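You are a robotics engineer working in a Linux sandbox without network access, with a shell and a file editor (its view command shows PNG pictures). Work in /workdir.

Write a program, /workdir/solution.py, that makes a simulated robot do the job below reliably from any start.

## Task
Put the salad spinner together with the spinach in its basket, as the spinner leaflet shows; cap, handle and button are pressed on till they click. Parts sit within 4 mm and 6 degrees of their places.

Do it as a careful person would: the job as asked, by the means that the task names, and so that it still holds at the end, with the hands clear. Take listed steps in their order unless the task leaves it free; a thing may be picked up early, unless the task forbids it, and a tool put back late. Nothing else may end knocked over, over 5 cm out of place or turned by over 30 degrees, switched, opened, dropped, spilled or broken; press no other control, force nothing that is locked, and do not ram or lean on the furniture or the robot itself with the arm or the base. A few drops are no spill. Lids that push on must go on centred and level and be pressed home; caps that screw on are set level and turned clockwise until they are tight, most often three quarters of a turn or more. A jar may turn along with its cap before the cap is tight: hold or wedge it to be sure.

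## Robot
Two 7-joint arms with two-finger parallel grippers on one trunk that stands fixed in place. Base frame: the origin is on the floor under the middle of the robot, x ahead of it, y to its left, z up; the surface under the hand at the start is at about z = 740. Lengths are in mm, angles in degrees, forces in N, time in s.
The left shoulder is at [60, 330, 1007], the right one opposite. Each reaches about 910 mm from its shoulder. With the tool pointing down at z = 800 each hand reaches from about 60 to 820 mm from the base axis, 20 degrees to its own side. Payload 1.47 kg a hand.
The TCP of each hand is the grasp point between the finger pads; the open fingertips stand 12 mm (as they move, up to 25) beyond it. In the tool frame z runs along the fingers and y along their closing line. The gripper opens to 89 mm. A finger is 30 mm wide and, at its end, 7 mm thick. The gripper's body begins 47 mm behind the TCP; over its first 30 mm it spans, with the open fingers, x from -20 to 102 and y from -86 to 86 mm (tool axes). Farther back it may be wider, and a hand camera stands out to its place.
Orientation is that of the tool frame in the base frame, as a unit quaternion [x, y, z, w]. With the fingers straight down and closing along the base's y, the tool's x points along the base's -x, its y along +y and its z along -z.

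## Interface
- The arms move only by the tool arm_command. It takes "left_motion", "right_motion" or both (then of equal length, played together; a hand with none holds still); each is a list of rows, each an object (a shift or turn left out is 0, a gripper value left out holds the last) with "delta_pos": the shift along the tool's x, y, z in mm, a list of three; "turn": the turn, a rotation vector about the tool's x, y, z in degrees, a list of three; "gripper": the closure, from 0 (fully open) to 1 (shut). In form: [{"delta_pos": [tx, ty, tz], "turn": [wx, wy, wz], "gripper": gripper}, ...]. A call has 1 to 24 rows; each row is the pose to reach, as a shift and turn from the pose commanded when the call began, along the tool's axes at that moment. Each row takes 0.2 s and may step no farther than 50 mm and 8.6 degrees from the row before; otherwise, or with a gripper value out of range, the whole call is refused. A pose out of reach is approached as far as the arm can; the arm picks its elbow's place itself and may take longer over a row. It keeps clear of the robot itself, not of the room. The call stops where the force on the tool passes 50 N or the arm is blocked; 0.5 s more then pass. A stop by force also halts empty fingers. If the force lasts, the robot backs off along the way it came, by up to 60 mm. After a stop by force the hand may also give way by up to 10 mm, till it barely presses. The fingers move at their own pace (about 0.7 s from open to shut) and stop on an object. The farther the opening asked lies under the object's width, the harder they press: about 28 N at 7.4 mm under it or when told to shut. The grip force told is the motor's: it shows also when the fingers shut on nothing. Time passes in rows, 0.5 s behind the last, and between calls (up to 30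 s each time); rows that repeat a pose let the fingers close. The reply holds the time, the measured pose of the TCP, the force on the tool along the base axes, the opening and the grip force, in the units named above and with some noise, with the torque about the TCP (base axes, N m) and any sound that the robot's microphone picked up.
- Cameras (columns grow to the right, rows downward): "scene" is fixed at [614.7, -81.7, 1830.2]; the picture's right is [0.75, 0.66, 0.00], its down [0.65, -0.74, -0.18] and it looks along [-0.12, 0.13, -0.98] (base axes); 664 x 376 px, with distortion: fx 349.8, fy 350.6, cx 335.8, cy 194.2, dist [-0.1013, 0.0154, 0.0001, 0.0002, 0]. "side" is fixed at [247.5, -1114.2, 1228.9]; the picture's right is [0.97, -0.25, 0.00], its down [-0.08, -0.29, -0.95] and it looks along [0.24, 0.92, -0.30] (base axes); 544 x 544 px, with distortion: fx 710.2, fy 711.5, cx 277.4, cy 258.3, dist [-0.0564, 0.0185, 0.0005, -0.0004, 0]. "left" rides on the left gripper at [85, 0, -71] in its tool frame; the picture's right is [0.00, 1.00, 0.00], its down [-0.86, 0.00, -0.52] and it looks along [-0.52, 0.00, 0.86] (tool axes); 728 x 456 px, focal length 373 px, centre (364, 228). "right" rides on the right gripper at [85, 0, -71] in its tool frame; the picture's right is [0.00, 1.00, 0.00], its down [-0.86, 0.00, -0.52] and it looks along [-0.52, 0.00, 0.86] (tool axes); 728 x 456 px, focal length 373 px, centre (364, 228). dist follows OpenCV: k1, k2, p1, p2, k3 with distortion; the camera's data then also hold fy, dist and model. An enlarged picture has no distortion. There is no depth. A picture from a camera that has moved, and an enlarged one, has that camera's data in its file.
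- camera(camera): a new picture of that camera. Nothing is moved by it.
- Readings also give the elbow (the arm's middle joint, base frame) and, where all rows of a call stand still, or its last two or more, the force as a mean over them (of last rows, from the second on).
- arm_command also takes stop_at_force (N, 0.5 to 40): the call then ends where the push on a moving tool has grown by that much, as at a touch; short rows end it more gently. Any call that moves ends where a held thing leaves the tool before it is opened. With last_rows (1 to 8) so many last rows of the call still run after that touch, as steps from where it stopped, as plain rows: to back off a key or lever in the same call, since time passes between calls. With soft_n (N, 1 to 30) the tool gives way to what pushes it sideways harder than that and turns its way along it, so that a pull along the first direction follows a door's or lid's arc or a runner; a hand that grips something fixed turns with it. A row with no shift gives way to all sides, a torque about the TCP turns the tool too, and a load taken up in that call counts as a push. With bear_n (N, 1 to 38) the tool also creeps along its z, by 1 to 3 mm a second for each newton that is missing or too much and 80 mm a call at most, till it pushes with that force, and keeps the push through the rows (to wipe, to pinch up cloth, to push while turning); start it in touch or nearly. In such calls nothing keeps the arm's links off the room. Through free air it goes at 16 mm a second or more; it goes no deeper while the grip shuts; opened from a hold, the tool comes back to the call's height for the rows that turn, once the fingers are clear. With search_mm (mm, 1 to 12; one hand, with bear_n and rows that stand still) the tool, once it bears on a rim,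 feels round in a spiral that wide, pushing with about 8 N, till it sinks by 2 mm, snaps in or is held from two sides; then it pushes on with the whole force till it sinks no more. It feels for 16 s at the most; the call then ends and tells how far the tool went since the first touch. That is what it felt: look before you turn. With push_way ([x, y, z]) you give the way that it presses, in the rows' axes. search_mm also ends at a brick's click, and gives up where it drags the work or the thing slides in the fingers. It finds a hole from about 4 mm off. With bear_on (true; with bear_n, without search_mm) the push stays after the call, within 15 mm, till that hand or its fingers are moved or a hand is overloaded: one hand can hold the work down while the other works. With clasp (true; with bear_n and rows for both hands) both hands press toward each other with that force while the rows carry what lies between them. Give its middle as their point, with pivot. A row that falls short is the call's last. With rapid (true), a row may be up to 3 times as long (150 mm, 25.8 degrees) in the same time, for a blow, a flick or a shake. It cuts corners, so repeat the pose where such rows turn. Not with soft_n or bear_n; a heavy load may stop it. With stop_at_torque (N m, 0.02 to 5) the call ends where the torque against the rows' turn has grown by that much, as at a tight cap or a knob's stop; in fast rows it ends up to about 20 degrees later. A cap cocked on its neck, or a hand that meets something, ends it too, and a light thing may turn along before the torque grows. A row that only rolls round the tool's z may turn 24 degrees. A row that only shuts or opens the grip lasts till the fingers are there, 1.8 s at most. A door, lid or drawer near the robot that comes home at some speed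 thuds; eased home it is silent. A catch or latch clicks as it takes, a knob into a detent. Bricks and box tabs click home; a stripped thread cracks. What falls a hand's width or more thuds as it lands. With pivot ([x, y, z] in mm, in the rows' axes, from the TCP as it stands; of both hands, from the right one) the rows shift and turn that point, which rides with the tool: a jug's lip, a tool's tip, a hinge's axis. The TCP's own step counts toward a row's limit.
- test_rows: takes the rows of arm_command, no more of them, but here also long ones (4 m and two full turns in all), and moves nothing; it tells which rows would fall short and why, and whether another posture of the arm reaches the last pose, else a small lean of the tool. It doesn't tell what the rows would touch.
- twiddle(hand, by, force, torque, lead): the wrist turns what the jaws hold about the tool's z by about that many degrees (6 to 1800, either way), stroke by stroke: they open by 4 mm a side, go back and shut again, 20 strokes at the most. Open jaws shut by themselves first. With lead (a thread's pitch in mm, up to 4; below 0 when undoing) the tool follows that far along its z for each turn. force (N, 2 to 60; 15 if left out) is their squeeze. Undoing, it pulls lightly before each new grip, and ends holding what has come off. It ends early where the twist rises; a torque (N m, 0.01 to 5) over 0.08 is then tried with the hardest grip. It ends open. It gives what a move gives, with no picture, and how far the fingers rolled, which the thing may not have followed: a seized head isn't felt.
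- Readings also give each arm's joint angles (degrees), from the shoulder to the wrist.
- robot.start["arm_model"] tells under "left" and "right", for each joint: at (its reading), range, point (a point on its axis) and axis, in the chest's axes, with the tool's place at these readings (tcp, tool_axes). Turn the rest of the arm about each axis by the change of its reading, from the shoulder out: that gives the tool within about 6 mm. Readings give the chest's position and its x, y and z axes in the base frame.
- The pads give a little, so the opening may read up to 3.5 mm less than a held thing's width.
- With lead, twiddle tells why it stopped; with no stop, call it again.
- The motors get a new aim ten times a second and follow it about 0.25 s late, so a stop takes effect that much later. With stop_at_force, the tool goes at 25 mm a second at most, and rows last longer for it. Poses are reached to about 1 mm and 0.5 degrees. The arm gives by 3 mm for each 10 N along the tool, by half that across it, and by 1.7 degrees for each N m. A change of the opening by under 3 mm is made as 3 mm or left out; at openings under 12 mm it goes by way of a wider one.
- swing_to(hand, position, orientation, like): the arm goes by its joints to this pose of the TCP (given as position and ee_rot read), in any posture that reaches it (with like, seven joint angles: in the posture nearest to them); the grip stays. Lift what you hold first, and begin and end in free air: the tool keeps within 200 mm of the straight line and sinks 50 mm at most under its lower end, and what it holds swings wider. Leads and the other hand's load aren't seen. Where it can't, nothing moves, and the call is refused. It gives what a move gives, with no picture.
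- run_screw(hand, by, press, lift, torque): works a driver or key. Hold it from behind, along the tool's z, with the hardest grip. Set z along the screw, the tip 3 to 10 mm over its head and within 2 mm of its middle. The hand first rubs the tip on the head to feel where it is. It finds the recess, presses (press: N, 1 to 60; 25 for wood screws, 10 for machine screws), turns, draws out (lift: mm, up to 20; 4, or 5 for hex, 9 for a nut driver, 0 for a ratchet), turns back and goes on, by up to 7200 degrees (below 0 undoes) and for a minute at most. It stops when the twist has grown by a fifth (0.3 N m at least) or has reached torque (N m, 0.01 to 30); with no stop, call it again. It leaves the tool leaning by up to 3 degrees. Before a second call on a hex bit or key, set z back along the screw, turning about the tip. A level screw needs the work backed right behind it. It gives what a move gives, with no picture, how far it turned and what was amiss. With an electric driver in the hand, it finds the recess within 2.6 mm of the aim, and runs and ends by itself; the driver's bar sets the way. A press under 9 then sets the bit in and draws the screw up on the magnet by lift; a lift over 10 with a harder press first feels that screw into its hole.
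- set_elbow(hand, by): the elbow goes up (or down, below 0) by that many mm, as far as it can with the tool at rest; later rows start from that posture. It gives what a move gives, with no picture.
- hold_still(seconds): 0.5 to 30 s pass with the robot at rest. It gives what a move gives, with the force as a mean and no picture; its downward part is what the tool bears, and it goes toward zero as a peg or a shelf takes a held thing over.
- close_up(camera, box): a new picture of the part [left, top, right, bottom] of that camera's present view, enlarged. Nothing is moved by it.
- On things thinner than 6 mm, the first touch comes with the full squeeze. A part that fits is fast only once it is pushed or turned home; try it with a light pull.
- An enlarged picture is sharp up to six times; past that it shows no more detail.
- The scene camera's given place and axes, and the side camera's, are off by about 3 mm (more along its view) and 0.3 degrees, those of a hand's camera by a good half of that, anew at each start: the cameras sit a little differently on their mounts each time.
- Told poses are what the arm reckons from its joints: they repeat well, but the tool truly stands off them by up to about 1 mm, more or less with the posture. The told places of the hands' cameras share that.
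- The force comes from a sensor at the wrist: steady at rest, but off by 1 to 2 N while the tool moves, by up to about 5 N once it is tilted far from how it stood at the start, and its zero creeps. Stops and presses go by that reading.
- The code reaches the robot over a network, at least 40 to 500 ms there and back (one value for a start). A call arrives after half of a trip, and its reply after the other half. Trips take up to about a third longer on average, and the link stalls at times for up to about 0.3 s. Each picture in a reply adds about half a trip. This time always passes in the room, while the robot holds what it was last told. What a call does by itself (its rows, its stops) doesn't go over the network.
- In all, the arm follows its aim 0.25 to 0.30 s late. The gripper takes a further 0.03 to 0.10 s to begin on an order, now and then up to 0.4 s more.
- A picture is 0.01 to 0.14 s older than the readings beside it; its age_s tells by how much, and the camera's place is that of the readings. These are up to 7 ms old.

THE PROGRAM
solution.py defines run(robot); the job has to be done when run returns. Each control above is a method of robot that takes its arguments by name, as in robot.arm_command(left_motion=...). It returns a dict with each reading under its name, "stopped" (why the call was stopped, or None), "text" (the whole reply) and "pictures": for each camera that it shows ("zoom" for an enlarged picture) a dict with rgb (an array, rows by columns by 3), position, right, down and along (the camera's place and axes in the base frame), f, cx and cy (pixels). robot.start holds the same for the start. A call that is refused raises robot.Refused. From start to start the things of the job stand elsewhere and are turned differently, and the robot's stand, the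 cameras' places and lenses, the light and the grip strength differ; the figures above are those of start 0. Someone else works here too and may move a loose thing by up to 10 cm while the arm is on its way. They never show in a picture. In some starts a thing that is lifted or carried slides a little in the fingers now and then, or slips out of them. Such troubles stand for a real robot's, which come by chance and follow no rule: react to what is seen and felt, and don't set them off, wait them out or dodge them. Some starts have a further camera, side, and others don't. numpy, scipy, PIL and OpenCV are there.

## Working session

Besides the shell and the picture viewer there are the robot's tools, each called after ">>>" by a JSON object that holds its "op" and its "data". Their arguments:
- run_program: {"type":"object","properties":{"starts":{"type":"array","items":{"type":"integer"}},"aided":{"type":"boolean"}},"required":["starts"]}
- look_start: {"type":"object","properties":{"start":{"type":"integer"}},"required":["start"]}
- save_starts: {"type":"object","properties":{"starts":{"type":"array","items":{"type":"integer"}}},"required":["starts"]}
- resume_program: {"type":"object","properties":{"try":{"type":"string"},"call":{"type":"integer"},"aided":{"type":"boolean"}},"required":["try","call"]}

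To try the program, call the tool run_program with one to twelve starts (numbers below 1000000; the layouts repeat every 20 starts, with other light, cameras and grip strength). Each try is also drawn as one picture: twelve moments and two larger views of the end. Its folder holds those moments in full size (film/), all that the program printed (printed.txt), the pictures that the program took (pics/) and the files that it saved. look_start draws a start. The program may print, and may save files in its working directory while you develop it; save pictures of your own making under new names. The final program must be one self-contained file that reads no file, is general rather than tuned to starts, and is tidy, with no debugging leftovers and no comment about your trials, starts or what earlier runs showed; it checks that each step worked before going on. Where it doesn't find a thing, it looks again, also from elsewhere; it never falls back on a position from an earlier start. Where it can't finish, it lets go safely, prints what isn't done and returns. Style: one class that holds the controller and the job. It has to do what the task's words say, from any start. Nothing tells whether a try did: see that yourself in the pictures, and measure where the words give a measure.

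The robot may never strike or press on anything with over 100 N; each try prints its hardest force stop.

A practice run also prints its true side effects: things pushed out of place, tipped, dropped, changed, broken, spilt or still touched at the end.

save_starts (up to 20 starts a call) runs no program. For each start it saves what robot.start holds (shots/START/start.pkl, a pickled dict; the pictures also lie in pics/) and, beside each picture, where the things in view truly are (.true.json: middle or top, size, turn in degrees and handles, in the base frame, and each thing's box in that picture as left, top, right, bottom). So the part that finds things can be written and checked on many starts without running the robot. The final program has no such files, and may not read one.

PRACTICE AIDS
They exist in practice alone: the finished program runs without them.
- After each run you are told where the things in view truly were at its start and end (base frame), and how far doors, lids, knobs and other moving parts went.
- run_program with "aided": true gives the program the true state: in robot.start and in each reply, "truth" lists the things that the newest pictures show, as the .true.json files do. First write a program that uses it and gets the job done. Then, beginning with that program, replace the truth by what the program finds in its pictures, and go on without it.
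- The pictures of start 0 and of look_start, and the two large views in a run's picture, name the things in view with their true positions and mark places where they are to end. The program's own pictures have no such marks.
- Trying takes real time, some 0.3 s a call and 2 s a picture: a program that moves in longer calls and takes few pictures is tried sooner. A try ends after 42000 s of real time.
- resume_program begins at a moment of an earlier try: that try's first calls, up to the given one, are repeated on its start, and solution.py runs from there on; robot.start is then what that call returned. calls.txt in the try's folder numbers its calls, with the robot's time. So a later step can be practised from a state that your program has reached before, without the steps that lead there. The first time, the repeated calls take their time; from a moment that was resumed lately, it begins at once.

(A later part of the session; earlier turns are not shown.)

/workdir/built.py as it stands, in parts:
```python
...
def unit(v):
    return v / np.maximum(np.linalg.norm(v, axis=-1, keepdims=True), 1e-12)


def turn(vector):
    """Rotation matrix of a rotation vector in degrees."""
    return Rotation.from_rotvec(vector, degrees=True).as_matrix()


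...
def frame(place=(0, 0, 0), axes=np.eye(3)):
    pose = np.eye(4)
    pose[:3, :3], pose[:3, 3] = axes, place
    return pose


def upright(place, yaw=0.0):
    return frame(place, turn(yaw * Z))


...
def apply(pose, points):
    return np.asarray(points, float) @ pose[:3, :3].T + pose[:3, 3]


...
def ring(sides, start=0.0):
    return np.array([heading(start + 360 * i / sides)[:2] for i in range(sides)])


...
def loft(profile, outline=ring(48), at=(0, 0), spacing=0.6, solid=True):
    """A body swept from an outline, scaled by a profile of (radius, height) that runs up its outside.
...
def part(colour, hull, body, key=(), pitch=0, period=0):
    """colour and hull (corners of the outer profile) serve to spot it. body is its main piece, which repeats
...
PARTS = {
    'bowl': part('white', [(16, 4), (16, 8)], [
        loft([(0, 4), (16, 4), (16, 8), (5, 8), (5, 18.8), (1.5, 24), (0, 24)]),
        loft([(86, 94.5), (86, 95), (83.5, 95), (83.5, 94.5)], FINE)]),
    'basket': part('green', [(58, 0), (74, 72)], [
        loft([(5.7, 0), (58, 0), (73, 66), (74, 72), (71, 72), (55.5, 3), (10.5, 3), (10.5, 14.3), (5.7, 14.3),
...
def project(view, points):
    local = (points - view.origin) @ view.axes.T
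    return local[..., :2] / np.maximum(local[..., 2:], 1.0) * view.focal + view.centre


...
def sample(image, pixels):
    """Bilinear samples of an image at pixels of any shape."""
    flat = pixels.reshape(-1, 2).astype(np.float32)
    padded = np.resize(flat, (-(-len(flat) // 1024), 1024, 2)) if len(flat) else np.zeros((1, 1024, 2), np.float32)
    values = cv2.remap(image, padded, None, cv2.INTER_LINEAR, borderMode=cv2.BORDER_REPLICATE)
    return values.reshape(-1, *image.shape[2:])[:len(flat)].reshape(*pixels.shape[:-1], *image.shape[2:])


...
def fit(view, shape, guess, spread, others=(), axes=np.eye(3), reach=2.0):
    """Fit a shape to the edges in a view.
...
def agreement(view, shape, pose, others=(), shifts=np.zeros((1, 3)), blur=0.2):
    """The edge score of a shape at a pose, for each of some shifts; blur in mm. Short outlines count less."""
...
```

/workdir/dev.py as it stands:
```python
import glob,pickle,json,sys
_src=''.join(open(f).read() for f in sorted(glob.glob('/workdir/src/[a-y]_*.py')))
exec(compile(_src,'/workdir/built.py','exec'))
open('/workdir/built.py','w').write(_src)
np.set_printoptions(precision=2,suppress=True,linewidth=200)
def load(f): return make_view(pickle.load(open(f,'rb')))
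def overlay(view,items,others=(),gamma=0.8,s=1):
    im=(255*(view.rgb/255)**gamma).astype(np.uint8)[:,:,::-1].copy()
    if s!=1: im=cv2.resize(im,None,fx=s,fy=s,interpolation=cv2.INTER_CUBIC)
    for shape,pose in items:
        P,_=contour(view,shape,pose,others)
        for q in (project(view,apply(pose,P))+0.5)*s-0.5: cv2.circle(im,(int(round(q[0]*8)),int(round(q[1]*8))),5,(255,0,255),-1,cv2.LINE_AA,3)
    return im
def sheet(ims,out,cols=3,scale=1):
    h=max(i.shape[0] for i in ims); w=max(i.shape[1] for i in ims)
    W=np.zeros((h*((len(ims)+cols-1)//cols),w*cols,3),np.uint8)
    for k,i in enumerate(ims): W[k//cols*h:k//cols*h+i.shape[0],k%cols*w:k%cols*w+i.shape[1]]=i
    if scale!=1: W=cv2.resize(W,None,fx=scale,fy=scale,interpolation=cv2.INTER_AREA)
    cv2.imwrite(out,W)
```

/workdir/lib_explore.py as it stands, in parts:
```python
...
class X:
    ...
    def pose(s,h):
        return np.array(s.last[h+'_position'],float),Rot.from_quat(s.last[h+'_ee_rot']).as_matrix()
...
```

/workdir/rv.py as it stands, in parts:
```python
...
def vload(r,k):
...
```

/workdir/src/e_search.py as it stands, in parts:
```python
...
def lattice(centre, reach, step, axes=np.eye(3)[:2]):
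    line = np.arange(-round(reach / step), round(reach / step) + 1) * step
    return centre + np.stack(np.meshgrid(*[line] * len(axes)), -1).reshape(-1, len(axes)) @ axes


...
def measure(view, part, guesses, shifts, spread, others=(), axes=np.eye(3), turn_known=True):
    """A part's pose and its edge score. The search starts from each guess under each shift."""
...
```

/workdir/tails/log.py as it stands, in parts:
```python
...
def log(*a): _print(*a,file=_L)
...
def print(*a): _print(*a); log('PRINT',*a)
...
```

```bash
cd /workdir && for s in 2 6; do echo == $s; grep -nE "^(DROP|DONE|NOTDONE|PRINT)" runs/028_start$s/log.txt | sed 's/PRINT Trying again: //' | cut -c1-170 | uniq -f1 -c | cut -c5-; done
```

```text
== 2
  1 73:the basket has slipped out of the fingers.
  1 112:DONE True basket z 748.0 err [0.8 0.  0. ] yaw 0.0 lean 0.0/0 true [498.0, 77.0, 784.0]
  1 142:DONE True disc z 814.0 err [0.8 1.8 0.5] yaw 0.3 lean 0.0/0 true [499.0, 76.0, 835.0]
  1 186:DONE True lid z 829.0 err [ 0.3  0.1 -0.5] yaw -0.1 lean 0.0/0 true [499.0, 77.0, 846.0]
  1 205:DROP gear row 12 16 from [485.6 -34.5 856.4] r 112 [([492.0, -12.0, 752.0], 'tilt', 90, 'r 89')]
  1 206:the gear has slipped out of the fingers.
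  1 211:NOTDONE False gear z 857.4 err [ -8.4   1.  113.4] yaw -2.3 lean 0.3/90 true [492.0, -12.0, 752.0]
  1 237:there is no way to take the gear.
  1 240:NOTDONE False gear z 754.8 err [-0.9  1.1  2.7] yaw -43.7 lean 90.4/90 true [492.0, -12.0, 752.0]
  1 295:there is no way to take the gear.
  1 298:NOTDONE False gear z 753.9 err [ 1.2 -0.4  1.8] yaw 8.7 lean 90.6/90 true [492.0, -12.0, 752.0]
  1 333:there is no way to take the gear.
  1 336:NOTDONE False gear z 753.7 err [ 1.  -0.1  1.6] yaw 12.6 lean 90.7/90 true [492.0, -12.0, 752.0]
  1 384:there is no way to take the gear.
  1 387:NOTDONE False gear z 755.4 err [-0.1  1.1  3.4] yaw -14.7 lean 90.2/90 true [492.0, -12.0, 752.0]
  1 433:there is no way to take the gear.
  1 439:the left arm cannot reach its goal.
  1 442:NOTDONE False gear z 839.0 err [ 6.7 88.5 95. ] yaw -2.5 lean 0.0/90 true [492.0, -12.0, 752.0]
  1 448:the left arm cannot reach its goal.
  1 451:NOTDONE False gear z 839.0 err [ 6.7 88.5 95. ] yaw -2.5 lean 0.0/90 true [492.0, -12.0, 752.0]
  1 457:the left arm cannot reach its goal.
  1 460:NOTDONE False gear z 839.0 err [ 6.7 88.5 95. ] yaw -2.5 lean 0.0/90 true [492.0, -12.0, 752.0]
  1 462:the left arm has met something.
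  1 465:NOTDONE False gear z 839.0 err [ 6.7 88.5 95. ] yaw -2.5 lean 0.0/90 true [492.0, -12.0, 752.0]
  1 467:the left arm has met something.
  1 470:NOTDONE False gear z 839.0 err [ 6.7 88.5 95. ] yaw -2.5 lean 0.0/90 true [492.0, -12.0, 752.0]
  1 473:PRINT GAVE UP gear the left arm has met something
  1 496:DROP wheel row 22 23 from [500.9 107.  880. ] r 30 [([475.0, 93.0, 862.0], 'tilt', 20, 'r 29')]
  1 497:the wheel has slipped out of the fingers.
  1 501:NOTDONE False wheel z 879.6 err [27.8 14.  31.1] yaw 4.6 lean 0.3/20 true [475.0, 93.0, 862.0]
  1 528:DONE True wheel z 839.0 err [-0.3 -0.2 -0.5] yaw 0.2 lean 0.0/0 true [498.0, 35.0, 853.0]
  1 547:DROP cap row 13 18 from [511.6  -6.7 883.6] r 85 [([611.0, 31.0, 749.0], 'tilt', 86, 'r 121')]
  1 548:the cap has slipped out of the fingers.
  1 552:NOTDONE False cap z 884.1 err [-102.2  -13.9  142.6] yaw 0.0 lean 0.1/86 true [611.0, 31.0, 749.0]
  1 602:the cap must first be set down in a better pose.
  1 634:DROP cap row 8 10 from [487.3 -22.3 873.5] r 100 [([500.0, -29.0, 749.0], 'tilt', 86, 'r 106')]
  1 635:the cap has slipped out of the fingers.
  1 639:NOTDONE False cap z 893.7 err [-17.3  15.7 152.2] yaw 0.0 lean 0.1/86 true [500.0, -29.0, 749.0]
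  1 671:there is no way to take the cap.
  2 677:the left arm cannot reach its goal.
  1 686:NOTDONE False cap z 854.0 err [ -1.6  64.1 112.5] yaw 0.0 lean 0.0/86 true [500.0, -29.0, 749.0]
  1 722:there is no way to take the cap.
  1 725:NOTDONE False cap z 752.8 err [1.9 2.  4.1] yaw 0.0 lean 87.8/86 true [500.0, -29.0, 749.0]
  1 755:there is no way to take the cap.
  3 761:the left arm cannot reach its goal.
  1 778:PRINT The left arm keeps its posture.
  1 780:PRINT GAVE UP cap the left arm cannot reach its goal
  1 802:DROP handle row 12 18 from [434.1 -67.3 827.1] r 159 [([330.0, -84.0, 758.0], 'tilt', 52, 'r 234')]
  1 803:the handle has slipped out of the fingers.
  1 837:DROP handle row 8 9 from [449.3  16.5 893. ] r 79 [([685.0, -254.0, 55.0], 'tilt', 84, 'r 380')]
  1 838:the handle has slipped out of the fingers.
  1 842:NOTDONE False handle z 893.2 err [-236.2  270.5  856.2] yaw 0.0 lean 0.1/84 true [685.0, -254.0, 55.0]
  1 944:the handle is not to be seen.
  1 948:NOTDONE False handle z 893.2 err [-236.2  270.5  856.2] yaw 0.0 lean 0.1/84 true [685.0, -254.0, 55.0]
  1 1046:the handle is not to be seen.
  1 1050:NOTDONE False handle z 893.2 err [-236.2  270.5  856.2] yaw 0.0 lean 0.1/84 true [685.0, -254.0, 55.0]
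  1 1154:the handle is not to be seen.
  1 1158:NOTDONE False handle z 893.2 err [-236.2  270.5  856.2] yaw 0.0 lean 0.1/84 true [685.0, -254.0, 55.0]
  1 1258:the handle is not to be seen.
  1 1262:NOTDONE False handle z 893.2 err [-236.2  270.5  856.2] yaw 0.0 lean 0.1/84 true [685.0, -254.0, 55.0]
  1 1357:the handle is not to be seen.
  1 1361:NOTDONE False handle z 893.2 err [-236.2  270.5  856.2] yaw 0.0 lean 0.1/84 true [685.0, -254.0, 55.0]
  1 1459:the handle is not to be seen.
  1 1463:NOTDONE False handle z 893.2 err [-236.2  270.5  856.2] yaw 0.0 lean 0.1/84 true [685.0, -254.0, 55.0]
  1 1562:the handle is not to be seen.
  1 1566:NOTDONE False handle z 893.2 err [-236.2  270.5  856.2] yaw 0.0 lean 0.1/84 true [685.0, -254.0, 55.0]
  1 1680:the handle is not to be seen.
  1 1684:NOTDONE False handle z 893.2 err [-236.2  270.5  856.2] yaw 0.0 lean 0.1/84 true [685.0, -254.0, 55.0]
  1 1779:the handle is not to be seen.
  1 1783:NOTDONE False handle z 893.2 err [-236.2  270.5  856.2] yaw 0.0 lean 0.1/84 true [685.0, -254.0, 55.0]
  1 1890:PRINT GAVE UP handle the handle is not to be seen
  1 1910:DROP button row 22 23 from [493.5 132.5 945.1] r 56 [([492.0, -191.0, 756.0], 'tilt', 77, 'r 268')]
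  1 1911:the button has slipped out of the fingers.
  1 1915:NOTDONE False button z 944.7 err [  2.2 323.7 203.7] yaw 0.0 lean 0.2/77 true [492.0, -191.0, 756.0]
  1 1960:DROP button row 19 24 from [481.9  72.2 942.7] r 18 [([632.0, 477.0, 755.0], 'tilt', 77, 'r 421')]
  1 1961:the button has slipped out of the fingers.
  1 1965:NOTDONE False button z 942.5 err [-143.7 -387.7  200.7] yaw 0.0 lean 28.2/77 true [632.0, 477.0, 755.0]
  1 2028:the button must first be set down in a better pose.
  1 2069:DONE True button z 841.0 err [0.9 1.4 0. ] yaw 0.0 lean 0.0/0 true [502.0, 125.0, 856.0]
  1 2087:PRINT The salad spinner is together.
== 6
  1 93:DONE True basket z 748.0 err [-0.1  0.5  0. ] yaw 0.0 lean 0.0/0 true [494.0, -17.0, 784.0]
  1 124:DONE True disc z 814.0 err [ 0.1 -0.2  0.5] yaw 2.6 lean 0.0/0 true [495.0, -17.0, 835.0]
  1 159:DONE True lid z 829.0 err [-0.2  0.8 -0.5] yaw -0.1 lean 0.0/0 true [495.0, -17.0, 846.0]
  1 178:DROP gear row 14 18 from [ 468.3 -105.2  857. ] r 93 [([494.0, -132.0, 748.0], 'tilt', 180, 'r 116')]
  1 179:the gear has slipped out of the fingers.
  1 184:NOTDONE False gear z 855.7 err [-30.7  50.8 115.7] yaw 37.5 lean 0.2/180 true [494.0, -132.0, 748.0]
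  1 208:the gear must first be set down in a better pose.
  1 236:DROP gear row 11 13 from [473.4 -70.2 880. ] r 58 [([485.0, -75.0, 847.0], 'tilt', 180, 'r 60')]
  1 237:the gear has slipped out of the fingers.
  1 241:NOTDONE False gear z 879.6 err [-24.6  23.8  40.6] yaw -5.2 lean 0.3/180 true [485.0, -75.0, 847.0]
  1 268:DONE True gear z 839.0 err [-1.   0.7  0. ] yaw 0.5 lean 0.0/180 true [496.0, -17.0, 847.0]
  1 288:DROP wheel row 6 11 from [ 486.6 -122.5  857.2] r 107 [([435.0, -235.0, 757.0], 'tilt', 0, 'r 227')]
  1 289:the wheel has slipped out of the fingers.
  1 293:NOTDONE False wheel z 869.0 err [ 53.6 123.  125.5] yaw 132.9 lean 2.0/0 true [435.0, -235.0, 757.0]
  1 349:DONE True wheel z 839.0 err [-0.7 -0.1 -0.5] yaw 0.1 lean 0.0/0 true [493.0, -58.0, 853.0]
  1 368:DROP cap row 9 16 from [ 492. -130.  852.] r 114 [([597.0, -74.0, 749.0], 'tilt', 87, 'r 117')]
  1 369:the cap has slipped out of the fingers.
  1 374:NOTDONE False cap z 869.7 err [-104.2  -40.8  128.2] yaw 0.0 lean 0.2/87 true [597.0, -74.0, 749.0]
  1 415:the cap must first be set down in a better pose.
  9 449:the cap is no longer where it was.
  1 671:PRINT GAVE UP cap the cap is no longer where it was
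  1 693:DROP handle row 13 19 from [ 462.9 -130.2  877.7] r 118 [([709.0, -21.0, 751.0], 'tilt', 83, 'r 214')]
  1 694:the handle has slipped out of the fingers.
  1 699:NOTDONE False handle z 875.2 err [-231.7  -96.1  140. ] yaw 0.0 lean 28.7/83 true [709.0, -21.0, 751.0]
  6 733:the fingers cannot get down to the handle.
  1 834:the handle must first be set down in a better pose.
  1 864:DROP handle row 8 16 from [ 567.6 -178.3  783. ] r 178 [([470.0, -299.0, 755.0], 'tilt', 82, 'r 284')]
  1 865:the handle has slipped out of the fingers.
  1 906:DONE True handle z 853.0 err [-0.2  0.3 -1. ] yaw 0.0 lean 0.0/0 true [493.0, -79.0, 872.0]
  1 938:DROP button row 15 19 from [518.5 -85.4 907. ] r 73 [([516.0, -194.0, 759.0], 'tilt', 180, 'r 179')]
  1 939:the button has slipped out of the fingers.
  1 943:NOTDONE False button z 907.7 err [ -1.  130.8 163.7] yaw 0.0 lean 0.2/180 true [516.0, -194.0, 759.0]
  1 973:the button is no longer where it was.
  1 994:the button must first be set down in a better pose.
  1 1017:the button is no longer where it was.
  1 1036:the button must first be set down in a better pose.
  1 1060:the fingers cannot get down to the button.
  1 1086:DROP button row 20 24 from [509.2 -83.9 923. ] r 69 [([568.0, -282.0, 756.0], 'tilt', 77, 'r 276')]
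  1 1087:the button has slipped out of the fingers.
  1 1092:NOTDONE False button z 920.5 err [-47.6 212.6 165.5] yaw 0.0 lean 86.2/77 true [568.0, -282.0, 756.0]
  1 1148:DONE True button z 841.0 err [0.3 0.5 0. ] yaw 0.0 lean 0.0/0 true [495.0, 33.0, 856.0]
  1 1163:PRINT The salad spinner is together.
```

```bash
cd /workdir && python3 - <<'EOF'
import glob,re
for f in sorted(glob.glob('runs/02[0-8]*/log.txt')):
    L=open(f).read().split('\n')
    for i,l in enumerate(L):
        if 'slipped' in l and not L[i-1].startswith('DROP'):
            p=[m for m in L[max(0,i-3):i] if re.match(r'\d+ \d+s',m)][-2:]
            print(f.split('/')[1],l[24:38],' || '.join(re.sub(r' F \[.*?\]| J( -?\d+){7}|^\d+ \d+s ','',q)[:120] for q in p))
EOF
```

```text
023_start1 gear has slipp r put/travel 6 [ 692.1 -368.3  912.4] yaw 127 lean 0 o 23.1 27.7  || r put/travel 13 [574.1 -56.1 913.3] yaw 152 lean 1 o 0.0 22.8 ['heard: thud, thud', 'stopped in row 10 (right hand): the
023_start3 basket has sli l put/travel 5 [651.9 255.7 882.6] yaw 165 lean 0 o 20.8 27.5  || l put/travel 7 [623.3  26.6 882.3] yaw 166 lean 0 o 0.0 23.0 ['stopped in row 7 (left hand): the held thing left the too
023_start4 basket has sli l take/rise 3 [694.7 191.8 793.4] yaw 165 lean 0 o 21.8 27.4  || l put/travel 5 [694.1 192.  882.4] yaw 165 lean 0 o 0.0 22.7 ['stopped in row 5 (left hand): the held thing left the too
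023_start4 cap has slippe r put/travel 7 [ 627.3 -365.2  916.3] yaw 60 lean 0 o 18.7 27.2  || r put/travel 11 [642.6 -70.7 918.2] yaw 88 lean 0 o 0.0 22.5 ['heard: thud, thud, thud', 'stopped in row 10 (right hand)
026_start3 spinach has sl l put/travel 1 [530.4 210.6 804. ] yaw 105 lean 0 o 38.1 2.6  || l put/travel 12 [612.8   8.1 888.7] yaw 91 lean 0 o 37.2 0.0 ['heard: thud', 'stopped in row 12 (left hand): the held th
026_start3 spinach has sl l put/travel 1 [680.5 407.4 804. ] yaw 165 lean 0 o 38.1 3.1  || l put/travel 17 [643.4 242.1 803.9] yaw 152 lean 0 o 36.3 0.0 ['stopped in row 8 (left hand): the held thing left the to
026_start8 disc has slipp l put/travel 1 [479.8 451.1 817.5] yaw 90 lean 0 o 8.1 27.7  || l put/travel 16 [513.3 317.2 829. ] yaw 88 lean 0 o 0.0 22.7 ['stopped in row 6 (left hand): the held thing left the too
026_start8 disc has slipp l put/travel 1 [497.7 387.  817.2] yaw -93 lean 0 o 8.1 27.8  || l put/travel 14 [526.9 258.7 902.9] yaw -93 lean 0 o 0.0 22.6 ['stopped in row 8 (left hand): the held thing left the to
026_start8 wheel has slip r put/travel 1 [458.5 -18.2 806.6] yaw -113 lean 0 o 6.7 27.2  || r put/travel 22 [485.7  17.2 881.4] yaw -153 lean 0 o 0.0 21.0 ['stopped in row 6 (right hand): the held thing left the 
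027_start12 basket has sli l take/rise 3 [513.1 248.  793. ] yaw 165 lean 0 o 12.5 2.5  || l put/travel 1 [513.4 248.  792.8] yaw 165 lean 0 o 0.0 22.5 ['stopped in row 1 (left hand): the held thing left the too
028_start2 basket has sli l put/travel 1 [565.  299.6 797.9] yaw 150 lean 0 o 13.7 3.2  || l put/travel 12 [564.2 299.  796.9] yaw 150 lean 0 o 0.0 22.5 ['stopped in row 1 (left hand): the held thing left the to
```

```bash
cd /workdir && sed -n 395,473p runs/028_start2/log.txt | grep -E "^[0-9]+ |PRINT" | sed -E 's/ F \[[^]]*\]//; s/  +/ /g' | cut -c1-230
```

```text
233 522s r look_at/travel 5 [ 440.1 43.9 1056.8] yaw -150 lean 39 o 88.9 0.0 J 26 -14 19 132 -15 24 28 
235 524s r look_at/travel 5 [ 456.1 -10.5 1039.5] yaw -180 lean 31 o 88.9 0.1 J 18 -11 26 125 -24 45 59 
241 543s r look_at/travel 5 [ 578.5 -35.2 1039.3] yaw 150 lean 31 o 88.9 0.1 J 18 15 26 94 -39 67 85 
PRINT Trying again: there is no way to take the gear.
248 582s l look_at/travel 10 [491.8 110.5 966.8] yaw -142 lean 13 o 88.9 0.0 J 27 -3 3 123 -11 52 76 ['left hand out of reach, approached as far as the arm can: row 9 (row 9: the arm would meet the other arm; short by 11.0 mm and 
249 583s l look_at/travel 2 [492. 111.2 967.1] yaw -142 lean 13 o 88.9 0.1 J 27 -3 3 123 -11 52 76 ['left hand out of reach, approached as far as the arm can: row 1 (row 1: the arm would meet the other arm; short by 19.0 mm and 5.
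250 585s l travel/unwind 7 [ 400.5 260.5 1060.3] yaw 168 lean 0 o 88.9 0.0 J 30 -26 -15 126 -6 80 6 
251 SWING left [12.6, -25.7, -0.7, 126.3, -0.5, 79.3, 0.3] None
252 589s l look_at/travel 7 [468.8 118.8 981.3] yaw -160 lean 12 o 88.9 0.0 J 12 -7 19 124 -10 57 55 ['left hand out of reach, approached as far as the arm can: row 6 (row 6: the arm would meet the other arm; short by 25.0 mm and 
PRINT Trying again: the left arm cannot reach its goal.
253 590s l look_at/travel 3 [490. 76.9 955.1] yaw -180 lean 16 o 88.9 0.0 J 14 -2 20 126 -12 44 41 
255 592s l look_at/travel 4 [492.4 76.8 960.9] yaw -180 lean 16 o 88.9 0.1 J 14 -3 19 125 -12 44 41 ['left hand out of reach, approached as far as the arm can: row 1 (row 1: the arm would meet the other arm; short by 23.0 mm and 1
256 594s l look_at/travel 4 [492.5 76.7 961.2] yaw -180 lean 16 o 88.9 0.0 J 14 -3 19 125 -12 44 41 ['left hand out of reach, approached as far as the arm can: row 1 (row 1: the arm would meet the other arm; short by 28.0 mm and 1
257 596s l travel/unwind 7 [ 399.4 260. 1059.7] yaw 168 lean 0 o 88.9 0.1 J 10 -26 1 127 1 79 -1 
258 SWING left [12.3, -25.7, -0.7, 126.3, -0.1, 79.3, 0.1] None
259 599s l look_at/travel 7 [ 504.3 116.6 1063. ] yaw 177 lean 10 o 88.9 0.0 J 16 -5 12 109 -4 67 25 ['left hand out of reach, approached as far as the arm can: row 6 (row 6: the arm would meet the other arm; short by 18.0 mm and 
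PRINT Trying again: the left arm cannot reach its goal.
260 601s l look_at/travel 4 [491.7 81. 955.2] yaw 150 lean 16 o 88.9 0.1 J 18 -4 12 129 1 39 -1 
262 603s l look_at/travel 4 [504.7 76.2 992.2] yaw 150 lean 15 o 88.9 0.1 J 18 -3 11 121 1 47 -1 ['left hand out of reach, approached as far as the arm can: row 2 (row 2: the arm would meet the other arm; short by 15.0 mm and 0.0 
263 604s l look_at/travel 3 [504.9 75.9 992.4] yaw 150 lean 15 o 88.9 0.0 J 18 -3 11 121 1 47 -1 ['left hand out of reach, approached as far as the arm can: row 1 (row 1: the arm would meet the other arm; short by 26.0 mm and 1.0 
264 607s l travel/unwind 7 [ 401.6 257.6 1064.4] yaw 168 lean 1 o 88.9 0.1 J 10 -26 2 126 0 80 -1 
265 SWING left [12.4, -25.9, -0.7, 126.5, -0.1, 79.2, 0.4] None
266 610s l look_at/travel 7 [ 504.1 98.7 1062.5] yaw 153 lean 10 o 88.9 0.2 J 20 -4 8 109 1 65 -1 ['left hand out of reach, approached as far as the arm can: row 6 (row 6: the arm would meet the other arm; short by 13.0 mm and 1.0
PRINT Trying again: the left arm cannot reach its goal.
267 612s l look_at/travel 5 [495.1 84.4 955.5] yaw 120 lean 16 o 88.9 0.1 J 21 -2 6 126 14 43 -42 
269 615s l look_at/travel 4 [499.8 73.9 995.6] yaw 121 lean 11 o 88.9 0.0 J 21 0 6 114 9 57 -36 ['left hand out of reach, approached as far as the arm can: row 3 (row 3: the arm would meet the other arm; short by 10.0 mm and 0.0 d
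PRINT Trying again: the left arm has met something.
270 616s l look_at/travel 2 [494. 82.2 956.9] yaw 120 lean 16 o 88.9 0.1 J 21 -2 6 126 13 44 -42 ['stops so far: 1']
272 619s l look_at/travel 4 [ 504.2 64. 1023.8] yaw 121 lean 9 o 88.9 0.1 J 21 3 7 106 7 65 -33 ['stops so far: 2', 'stopped in row 4 (left hand): the arm was blocked (hand on the other arm); the commanded pose is now the measured
PRINT Trying again: the left arm has met something.
273 620s l look_at/travel 3 [495.2 84.4 954.4] yaw 120 lean 16 o 88.9 0.1 J 20 -2 7 126 13 43 -42 ['stops so far: 2']
275 623s l look_at/travel 4 [ 515.2 55.9 1045.8] yaw 121 lean 11 o 88.9 0.1 J 21 3 8 103 7 66 -32 ['stops so far: 2']
276 625s l look_at/travel 1 [ 512.7 56.5 1046.3] yaw 122 lean 11 o 88.9 0.1 J 21 3 8 103 7 66 -32 ['stops so far: 3', 'stopped in row 1 (left hand): the arm was blocked (hand on the other arm); the commanded pose is now the measur
PRINT GAVE UP gear the left arm has met something
```

```bash
cd /workdir && sed -n 396,475p runs/028_start6/log.txt | sed -E 's/ F \[[^]]*\]//; s/ J( -?[0-9]+){7}//; s/  +/ /g' | cut -c1-170
```

```text
 MEASURE pose_near identify cap #91 score 0.18 z 753.5 err [-143. -29.2 4.5] yaw 0.0 lean 89.4/87 true [597.0, -74.0, 749.0]
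 SPOTS identify cap #92 10 0.47@476,-109 
 MEASURE pose_near identify cap #92 score 0.12 z 744.0 err [-122.2 -34. 2.5] yaw 0.0 lean 0.0/87 true [597.0, -74.0, 749.0]
 MEASURE pose_near identify cap #92 score 0.18 z 753.3 err [-121.4 -35.3 4.3] yaw 0.0 lean 90.2/87 true [597.0, -74.0, 749.0]
 SPOTS identify cap #93 10 0.46@485,-110 
 MEASURE pose_near identify cap #93 score 0.06 z 744.0 err [-113.2 -36.8 2.5] yaw 0.0 lean 0.0/87 true [597.0, -74.0, 749.0]
 MEASURE pose_near identify cap #93 score 0.14 z 753.6 err [-111.5 -36.3 4.5] yaw 0.0 lean 90.3/87 true [597.0, -74.0, 749.0]
 SPOTS search cap #89 330 1.00@595,-73 0.78@431,123 0.63@342,-119 0.58@342,-27 0.51@517,-107 
 SPOTS identify cap #94 10 1.00@595,-73 
 MEASURE pose_near identify cap #94 score 0.38 z 744.1 err [-1.1 -1. 2.6] yaw 0.0 lean 0.0/87 true [597.0, -74.0, 749.0]
 MEASURE pose_near identify cap #94 score 0.76 z 751.5 err [-1.2 0.3 2.5] yaw 0.0 lean 90.2/87 true [597.0, -74.0, 749.0]
283 591s r hover/travel 11 [604.9 -81. 897.4] yaw 141 lean 0 o 88.8 0.0 
284 592s r fetch/take/hover/travel/set_fingers 1 [604.8 -80.7 897.4] yaw 141 lean 0 o 23.9 0.1 
285 597s r hover/travel/feel 20 [604.3 -80.3 801. ] yaw 141 lean 0 o 23.9 0.1 
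 MEASURE inspect hover cap #95 score 0.86 z 749.5 err [0. 0.8 0.7] yaw 0.0 lean 88.6/87 true [597.0, -74.0, 749.0]
287 599s r fetch/take 2 [605.7 -79.7 795.9] yaw 141 lean 2 o 23.9 0.1 
288 602s r fetch/take/feel 11 [606. -79.8 770.8] yaw 141 lean 1 o 23.9 0.0 
289 604s r fetch/take/grasp/set_fingers 1 [606. -79.8 770.8] yaw 141 lean 1 o 15.1 28.1 
290 605s r take/rise 3 [605.3 -79.2 790.3] yaw 141 lean 1 o 15.1 28.0 
PRINT Trying again: the cap must first be set down in a better pose.
291 607s r set_down/travel 2 [604.9 -79.5 811.2] yaw 141 lean 1 o 15.1 28.2 
292 609s r set_down/travel 7 [ 612.6 -246. 811.3] yaw 180 lean 0 o 15.1 27.5 
293 611s r set_down/travel/feel 4 [ 612.4 -247.9 794.6] yaw -180 lean 0 o 15.1 28.1 
294 614s r set_down/feel 13 [ 612.6 -247.5 774.6] yaw 180 lean 0 o 15.1 28.1 ['TOUCH']
295 615s r <lambda>/set_down/let_go/set_fingers 1 [ 612.6 -247.5 774.6] yaw 180 lean 0 o 24.4 0.1 
296 617s r let_go/rise 4 [ 612.3 -247.6 804.1] yaw 180 lean 0 o 24.4 0.0 
297 619s r look_at/travel 6 [ 612.2 -247.4 909.7] yaw 180 lean 0 o 24.4 0.1 
298 622s r look_at/travel 8 [481.2 -65.1 987.1] yaw -150 lean 21 o 24.4 0.0 
299 623s r fetch/gauge_base/look_at/travel/set_fingers 1 [480.9 -64.7 987.2] yaw -150 lean 21 o 88.8 0.0 
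 MEASURE inspect gauge_base wheel #96 score 0.82 z 838.1 err [-0.5 0.5 -1.4] yaw 0.2 lean 0.1/0 true [493.0, -58.0, 853.0]
301 626s r look_at/travel 6 [ 566.2 -248. 1039.7] yaw 180 lean 31 o 88.8 0.0 
 SPOTS search cap #97 40 0.94@602,-246 0.35@614,-243 0.28@590,-249 0.13@609,-257 0.10@595,-233 
 SPOTS identify cap #98 10 0.95@602,-246 
 MEASURE pose_near identify cap #98 score 0.45 z 744.1 err [ 0.3 0. -1.4] yaw 0.0 lean 0.0/88 true [602.0, -248.0, 753.0]
 MEASURE pose_near identify cap #98 score 0.91 z 751.8 err [ 0.3 1.9 -1.1] yaw 0.0 lean 89.1/88 true [602.0, -248.0, 753.0]
 SPOTS review handle #97 5 0.50@431,-333 
 SPOTS review button #97 5 0.00@482,-382 
 SPOTS search button #97 120 1.00@572,-379 0.11@560,-395 0.06@580,-397 0.05@580,-362 0.00@376,-497 
 SPOTS identify button #99 10 1.00@572,-380 
 MEASURE pose_near identify button #99 score 0.86 z 742.7 err [ 0.8 1.2 -1.3] yaw 0.0 lean 0.1/0 true [572.0, -381.0, 759.0]
305 633s r hover/travel 13 [ 602.5 -255.6 896. ] yaw -90 lean 0 o 88.8 0.1 
306 635s r fetch/take/hover/travel/set_fingers 1 [ 602.7 -255.6 895.7] yaw -90 lean 0 o 27.5 0.0 
307 640s r hover/travel/feel 19 [ 602.4 -255.4 801.1] yaw -90 lean 0 o 27.5 0.0 
 MEASURE inspect hover cap #100 score 0.63 z 752.4 err [-0.3 0.4 -0.2] yaw 0.0 lean 86.9/88 true [602.0, -248.0, 753.0]
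309 643s r hover/travel 6 [ 602.8 -256.1 909.2] yaw -90 lean 0 o 27.5 0.0 
310 648s r hover/travel 24 [ 601.9 -237.2 909.6] yaw 97 lean 0 o 27.5 0.0 
311 649s r hover/travel 1 [ 602.6 -237. 908.6] yaw 90 lean 0 o 27.5 0.0 
312 655s r hover/travel/feel 22 [ 601. -236.8 802.7] yaw 90 lean 0 o 27.5 0.1 
 MEASURE inspect hover cap #101 score 0.48 z 752.2 err [-0.1 2.5 -1.4] yaw 0.0 lean 94.6/88 true [602.0, -248.0, 753.0]
314 658s r hover/travel 6 [ 600.8 -237. 908.4] yaw 90 lean 0 o 27.5 0.0 
315 664s r hover/travel 24 [ 602.4 -256. 909.5] yaw -90 lean 0 o 27.5 0.1 
316 669s r hover/travel/feel 22 [ 601.8 -256.4 801.1] yaw -91 lean 0 o 27.5 0.1 
 MEASURE inspect hover cap #102 score 0.64 z 752.5 err [-0.1 0.3 -0. ] yaw 0.0 lean 86.9/88 true [602.0, -248.0, 753.0]
PRINT Trying again: the cap is no longer where it was.
318 672s r look_at/travel 6 [ 601.3 -256.4 908.8] yaw -91 lean 0 o 27.5 0.1 
319 674s r look_at/travel 7 [490.5 -71.2 988. ] yaw -90 lean 21 o 27.5 0.1 
320 676s r fetch/gauge_base/look_at/travel/set_fingers 1 [491.5 -71.3 988.4] yaw -90 lean 21 o 88.4 0.0 
 MEASURE inspect gauge_base wheel #103 score 0.80 z 838.0 err [-0.6 0.1 -1.5] yaw 0.1 lean 0.2/0 true [493.0, -58.0, 853.0]
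322 679s r look_at/travel 7 [ 584.2 -277.5 1039.7] yaw -120 lean 31 o 88.4 0.1 
 SPOTS search cap #104 40 0.93@602,-244 0.33@589,-244 0.29@614,-244 0.13@595,-256 0.02@587,-206 
 SPOTS identify cap #105 10 0.95@601,-244 
 MEASURE pose_near identify cap #105 score 0.45 z 744.0 err [-0.1 1.7 -1.5] yaw 0.0 lean 0.0/88 true [602.0, -248.0, 753.0]
 MEASURE pose_near identify cap #105 score 0.91 z 751.9 err [-0.1 3.3 -0.9] yaw 0.0 lean 89.1/88 true [602.0, -248.0, 753.0]
 SPOTS review handle #104 5 0.60@441,-327 
 SPOTS review button #104 5 1.00@572,-378 
325 684s r hover/travel 7 [ 603.1 -255.2 896.2] yaw -90 lean 0 o 88.4 0.0 
326 686s r fetch/take/hover/travel/set_fingers 1 [ 602.7 -255.5 896. ] yaw -90 lean 0 o 28.3 0.1 
327 690s r hover/travel/feel 19 [ 601.8 -254.3 801.5] yaw -90 lean 0 o 28.3 0.3 
 MEASURE inspect hover cap #106 score 0.66 z 752.4 err [-0. 0.1 -0.2] yaw 0.0 lean 86.9/88 true [602.0, -248.0, 753.0]
329 693s r hover/travel 6 [ 601.8 -254.6 908.9] yaw -90 lean 0 o 28.3 0.0 
330 699s r hover/travel 24 [ 602.1 -237. 908.8] yaw 90 lean 0 o 28.3 0.2 
331 704s r hover/travel/feel 22 [ 602.3 -236.1 803. ] yaw 90 lean 0 o 28.3 0.0 
 MEASURE inspect hover cap #107 score 0.47 z 752.9 err [ 0.5 2.9 -0.7] yaw 0.0 lean 94.9/88 true [602.0, -248.0, 753.0]
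333 708s r hover/travel 6 [ 601.9 -236.9 909.2] yaw 90 lean 0 o 28.3 0.1 
334 714s r hover/travel 24 [ 602.1 -255.7 908.6] yaw -90 lean 0 o 28.3 0.1 
335 719s r hover/travel/feel 22 [ 602.3 -255.9 801.4] yaw -91 lean 0 o 28.3 0.0 
 MEASURE inspect hover cap #108 score 0.67 z 752.8 err [-0.1 0.4 0.2] yaw 0.0 lean 87.0/88 true [602.0, -248.0, 753.0]
PRINT Trying again: the cap is no longer where it was.
337 722s r look_at/travel 6 [ 601.8 -255.6 908.8] yaw -91 lean 0 o 28.3 0.0 
338 724s r look_at/travel 7 [492.1 -71.1 987.9] yaw -90 lean 21 o 28.3 0.1 
```

```bash
cd /workdir && python3 rv.py 3 0.6 028_start6:95 100 101 98 96 94
```

```text
(no output)
```

View /workdir/v.png

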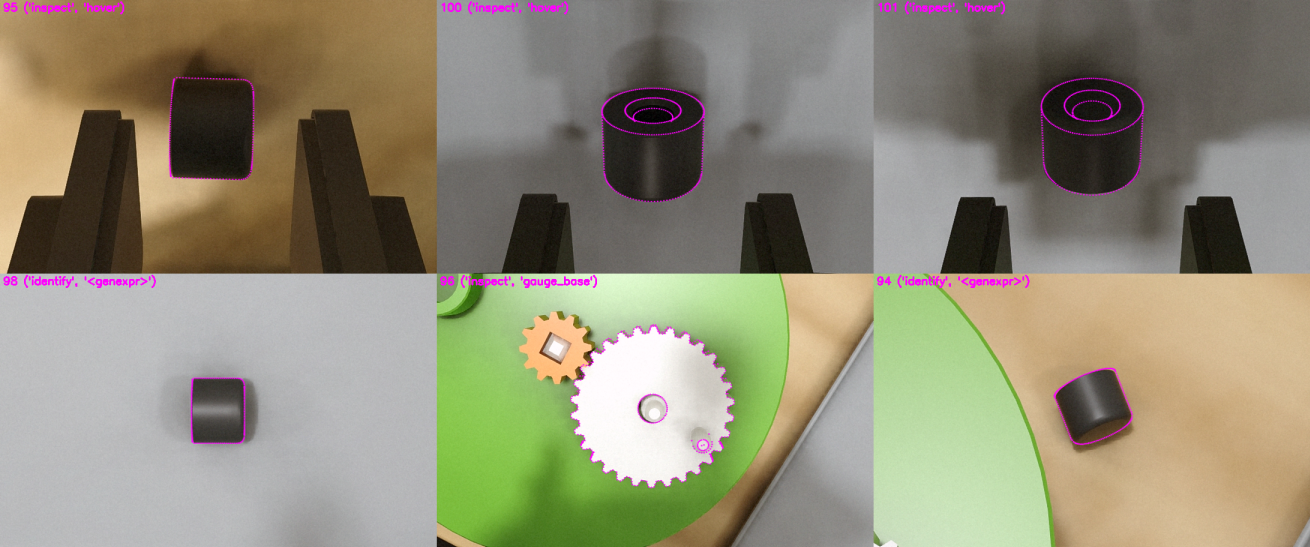

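```bash
cd /workdir && cat > t31.py <<'EOF'
from rv import *
import re
HOLE=[loft([(3.7,10),(3.7,1.5),(5.2,0),(6,0)],solid=False)]
rows=[]
for f in sorted(glob.glob('runs/02[35678]*/log.txt')):
    r=f.split('/')[1]; seen=set(); last=None
    for l in open(f):
        m=re.match(r'  MEASURE (\S+) (\S+) (cap) #(\d+) score (\S+) z \S+ err \[(.*?)\]',l)
        if not m or m[1] not in('inspect','pose_near') or m[4] in seen: continue
        seen.add(m[4]); err=np.linalg.norm(np.float32(m[6].split())[:2]); k=int(m[4])
        if err>6: continue
        v=vload(r,k); part=PARTS[v.fit[0]]; pose=v.fit[1]
        T=[t for t in v.truth if t['name'].endswith(m[3])][0]
        if T['tilt'] in(0,180): pose=measure(v,part,[upright(np.array(T['centre'])-7.5*Z)],lattice(np.zeros(3),3,1),[2,2,1,.5,.5,0])[0]
        if agreement(v,part.shape,pose)[0]<0.4: continue
        c=apply(pose,7.5*Z); facing=unit(v.origin-c)@pose[:3,2]
        o=pose@frame(part.height*Z,turn(180*X)) if facing>0 else pose
        a=agreement(v,HOLE,o,shifts=lattice(np.zeros(3),1,0.5)).max()
        light=cv2.GaussianBlur(v.rgb.mean(2),(0,0),1.5)
        s=[sample(light,project(v,apply(o,np.c_[ring(24)*q,np.zeros(24)]))) for q in(1.2,2.4,6.5)]
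        rows.append((r,k,m[2],T['tilt'],'facing %.2f hole %.2f'%(abs(facing),a),'light %.0f %.0f %.0f'%tuple(np.median(q) for q in s),'ratio %.2f'%(np.median((s[1]+3)/(s[2]+3)))))
up=[q for q in rows if q[3]==0]
print(len(up)); 
for q in sorted(up,key=lambda q:-float(q[4].split()[-1]))[:4]+sorted(up,key=lambda q:float(q[6].split()[-1]))[:4]: print(*q)
p=None
for q in rows:
    if q[3]!=0 and (p is None or (q[0],q[2],q[4][:10])!=p): print(*q)
    p=(q[0],q[2],q[4][:10])
EOF
python3 t31.py
```

```text
56
023_start0 72 take 0 facing 0.81 hole 0.21 light 55 53 39 ratio 1.35
027_start2 123 take 0 facing 0.81 hole 0.14 light 57 56 43 ratio 1.32
026_start0 69 take 0 facing 0.81 hole 0.13 light 51 48 37 ratio 1.30
026_start7 73 take 0 facing 0.81 hole 0.12 light 49 47 35 ratio 1.26
027_start12 88 identify 0 facing 1.00 hole 0.00 light 80 80 84 ratio 0.95
028_start6 82 hover 0 facing 0.81 hole 0.01 light 28 28 29 ratio 0.95
027_start12 14 identify 0 facing 0.93 hole 0.02 light 78 79 83 ratio 0.96
027_start6 116 take 0 facing 0.81 hole 0.02 light 23 23 24 ratio 0.97
027_start10 117 identify 86 facing 0.26 hole 0.40 light 68 68 68 ratio 1.00
027_start10 118 take 86 facing 0.50 hole 0.08 light 29 28 28 ratio 1.05
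027_start10 121 identify 86 facing 0.14 hole 0.65 light 25 26 43 ratio 0.65
027_start12 96 identify 86 facing 0.11 hole 0.69 light 56 56 59 ratio 0.95
027_start12 103 identify 86 facing 0.02 hole 0.70 light 50 50 50 ratio 1.00
027_start13 157 identify 180 facing 1.00 hole 0.82 light 96 87 112 ratio 0.78
027_start2 130 identify 86 facing 0.33 hole 0.20 light 56 56 58 ratio 0.96
027_start2 133 identify 86 facing 0.03 hole 0.74 light 90 89 88 ratio 1.01
027_start6 123 identify 180 facing 1.00 hole 0.77 light 79 71 102 ratio 0.71
027_start6 124 take 180 facing 0.74 hole 0.42 light 4 6 22 ratio 0.36
027_start6 125 confirm 180 facing 0.95 hole 0.46 light 6 6 32 ratio 0.25
027_start6 127 identify 180 facing 1.00 hole 0.80 light 63 59 82 ratio 0.73
027_start6 128 confirm 180 facing 0.95 hole 0.48 light 4 5 29 ratio 0.26
027_start6 130 identify 180 facing 1.00 hole 0.79 light 59 55 77 ratio 0.74
027_start6 131 confirm 180 facing 0.95 hole 0.42 light 6 6 31 ratio 0.26
027_start6 133 identify 180 facing 0.99 hole 0.79 light 56 52 73 ratio 0.73
027_start6 136 identify 180 facing 1.00 hole 0.78 light 56 52 73 ratio 0.73
027_start6 137 confirm 180 facing 0.95 hole 0.49 light 4 5 28 ratio 0.26
027_start6 139 identify 180 facing 1.00 hole 0.80 light 62 58 80 ratio 0.74
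027_start6 140 confirm 180 facing 0.95 hole 0.50 light 5 6 28 ratio 0.28
027_start6 142 identify 180 facing 1.00 hole 0.79 light 63 58 82 ratio 0.73
028_start2 148 identify 86 facing 0.21 hole 0.65 light 52 59 81 ratio 0.69
028_start2 152 hover 86 facing 0.07 hole 0.72 light 120 121 132 ratio 0.94
028_start2 156 identify 88 facing 0.86 hole 0.05 light 52 52 77 ratio 0.75
028_start2 158 hover 88 facing 0.81 hole 0.03 light 53 43 24 ratio 1.62
028_start2 167 identify 86 facing 0.07 hole 0.60 light 31 31 32 ratio 0.96
028_start2 181 identify 86 facing 0.17 hole 0.00 light 111 111 112 ratio 1.00
028_start2 192 identify 86 facing 0.03 hole 0.72 light 39 39 39 ratio 1.00
028_start6 94 identify 87 facing 0.23 hole 0.35 light 44 44 44 ratio 1.00
028_start6 95 hover 87 facing 0.02 hole 0.41 light 30 30 32 ratio 0.92
028_start6 98 identify 88 facing 0.02 hole 0.68 light 57 57 56 ratio 0.99
028_start6 100 hover 88 facing 0.50 hole 0.28 light 3 4 14 ratio 0.37
028_start6 102 hover 88 facing 0.49 hole 0.26 light 4 3 17 ratio 0.32
028_start6 105 identify 88 facing 0.02 hole 0.67 light 51 52 55 ratio 0.94
028_start6 106 hover 88 facing 0.50 hole 0.31 light 3 4 19 ratio 0.31
028_start6 107 hover 88 facing 0.60 hole 0.07 light 12 12 15 ratio 0.88
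028_start6 108 hover 88 facing 0.49 hole 0.30 light 4 4 18 ratio 0.32
028_start6 111 identify 88 facing 0.01 hole 0.56 light 44 44 47 ratio 0.94
028_start6 112 hover 88 facing 0.49 hole 0.27 light 4 4 19 ratio 0.31
028_start6 113 hover 88 facing 0.60 hole 0.07 light 12 13 14 ratio 0.97
028_start6 114 hover 88 facing 0.48 hole 0.28 light 4 4 19 ratio 0.32
028_start6 117 identify 88 facing 0.02 hole 0.67 light 53 53 57 ratio 0.94
028_start6 118 hover 88 facing 0.49 hole 0.31 light 4 3 16 ratio 0.31
028_start6 119 hover 88 facing 0.59 hole 0.08 light 11 11 14 ratio 0.89
028_start6 120 hover 88 facing 0.49 hole 0.31 light 4 4 17 ratio 0.35
028_start6 123 identify 88 facing 0.02 hole 0.55 light 49 49 53 ratio 0.92
028_start6 124 hover 88 facing 0.50 hole 0.30 light 4 4 18 ratio 0.31
028_start6 125 hover 88 facing 0.60 hole 0.07 light 12 12 14 ratio 0.93
028_start6 126 hover 88 facing 0.49 hole 0.31 light 4 4 17 ratio 0.34
028_start6 129 identify 88 facing 0.02 hole 0.55 light 42 43 45 ratio 0.95
028_start6 130 hover 88 facing 0.49 hole 0.28 light 5 4 17 ratio 0.36
028_start6 131 hover 88 facing 0.60 hole 0.08 light 10 10 12 ratio 0.91
028_start6 132 hover 88 facing 0.49 hole 0.30 light 4 3 17 ratio 0.31
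028_start6 135 identify 88 facing 0.02 hole 0.58 light 50 50 51 ratio 0.98
028_start6 136 hover 88 facing 0.49 hole 0.27 light 3 3 18 ratio 0.30
028_start6 137 hover 88 facing 0.59 hole 0.10 light 12 11 13 ratio 0.94
028_start6 138 hover 88 facing 0.49 hole 0.28 light 4 4 18 ratio 0.34
028_start6 141 identify 88 facing 0.02 hole 0.68 light 55 54 58 ratio 0.96
028_start6 142 hover 88 facing 0.50 hole 0.30 light 4 4 18 ratio 0.32
028_start6 144 hover 88 facing 0.49 hole 0.30 light 4 4 18 ratio 0.33
028_start6 147 identify 88 facing 0.02 hole 0.56 light 46 47 49 ratio 0.94
028_start6 148 hover 88 facing 0.50 hole 0.32 light 4 4 17 ratio 0.34
028_start6 149 hover 88 facing 0.60 hole 0.07 light 11 11 13 ratio 0.92
028_start6 150 hover 88 facing 0.50 hole 0.34 light 4 4 18 ratio 0.33
028_start6 153 identify 88 facing 0.02 hole 0.56 light 49 48 52 ratio 0.95
028_start6 154 hover 88 facing 0.49 hole 0.31 light 4 4 18 ratio 0.31
028_start6 155 hover 88 facing 0.59 hole 0.04 light 11 11 12 ratio 0.93
028_start6 243 identify 88 facing 0.02 hole 0.70 light 53 52 50 ratio 1.02
028_start6 256 identify 86 facing 0.18 hole 0.60 light 27 27 51 ratio 0.57
```

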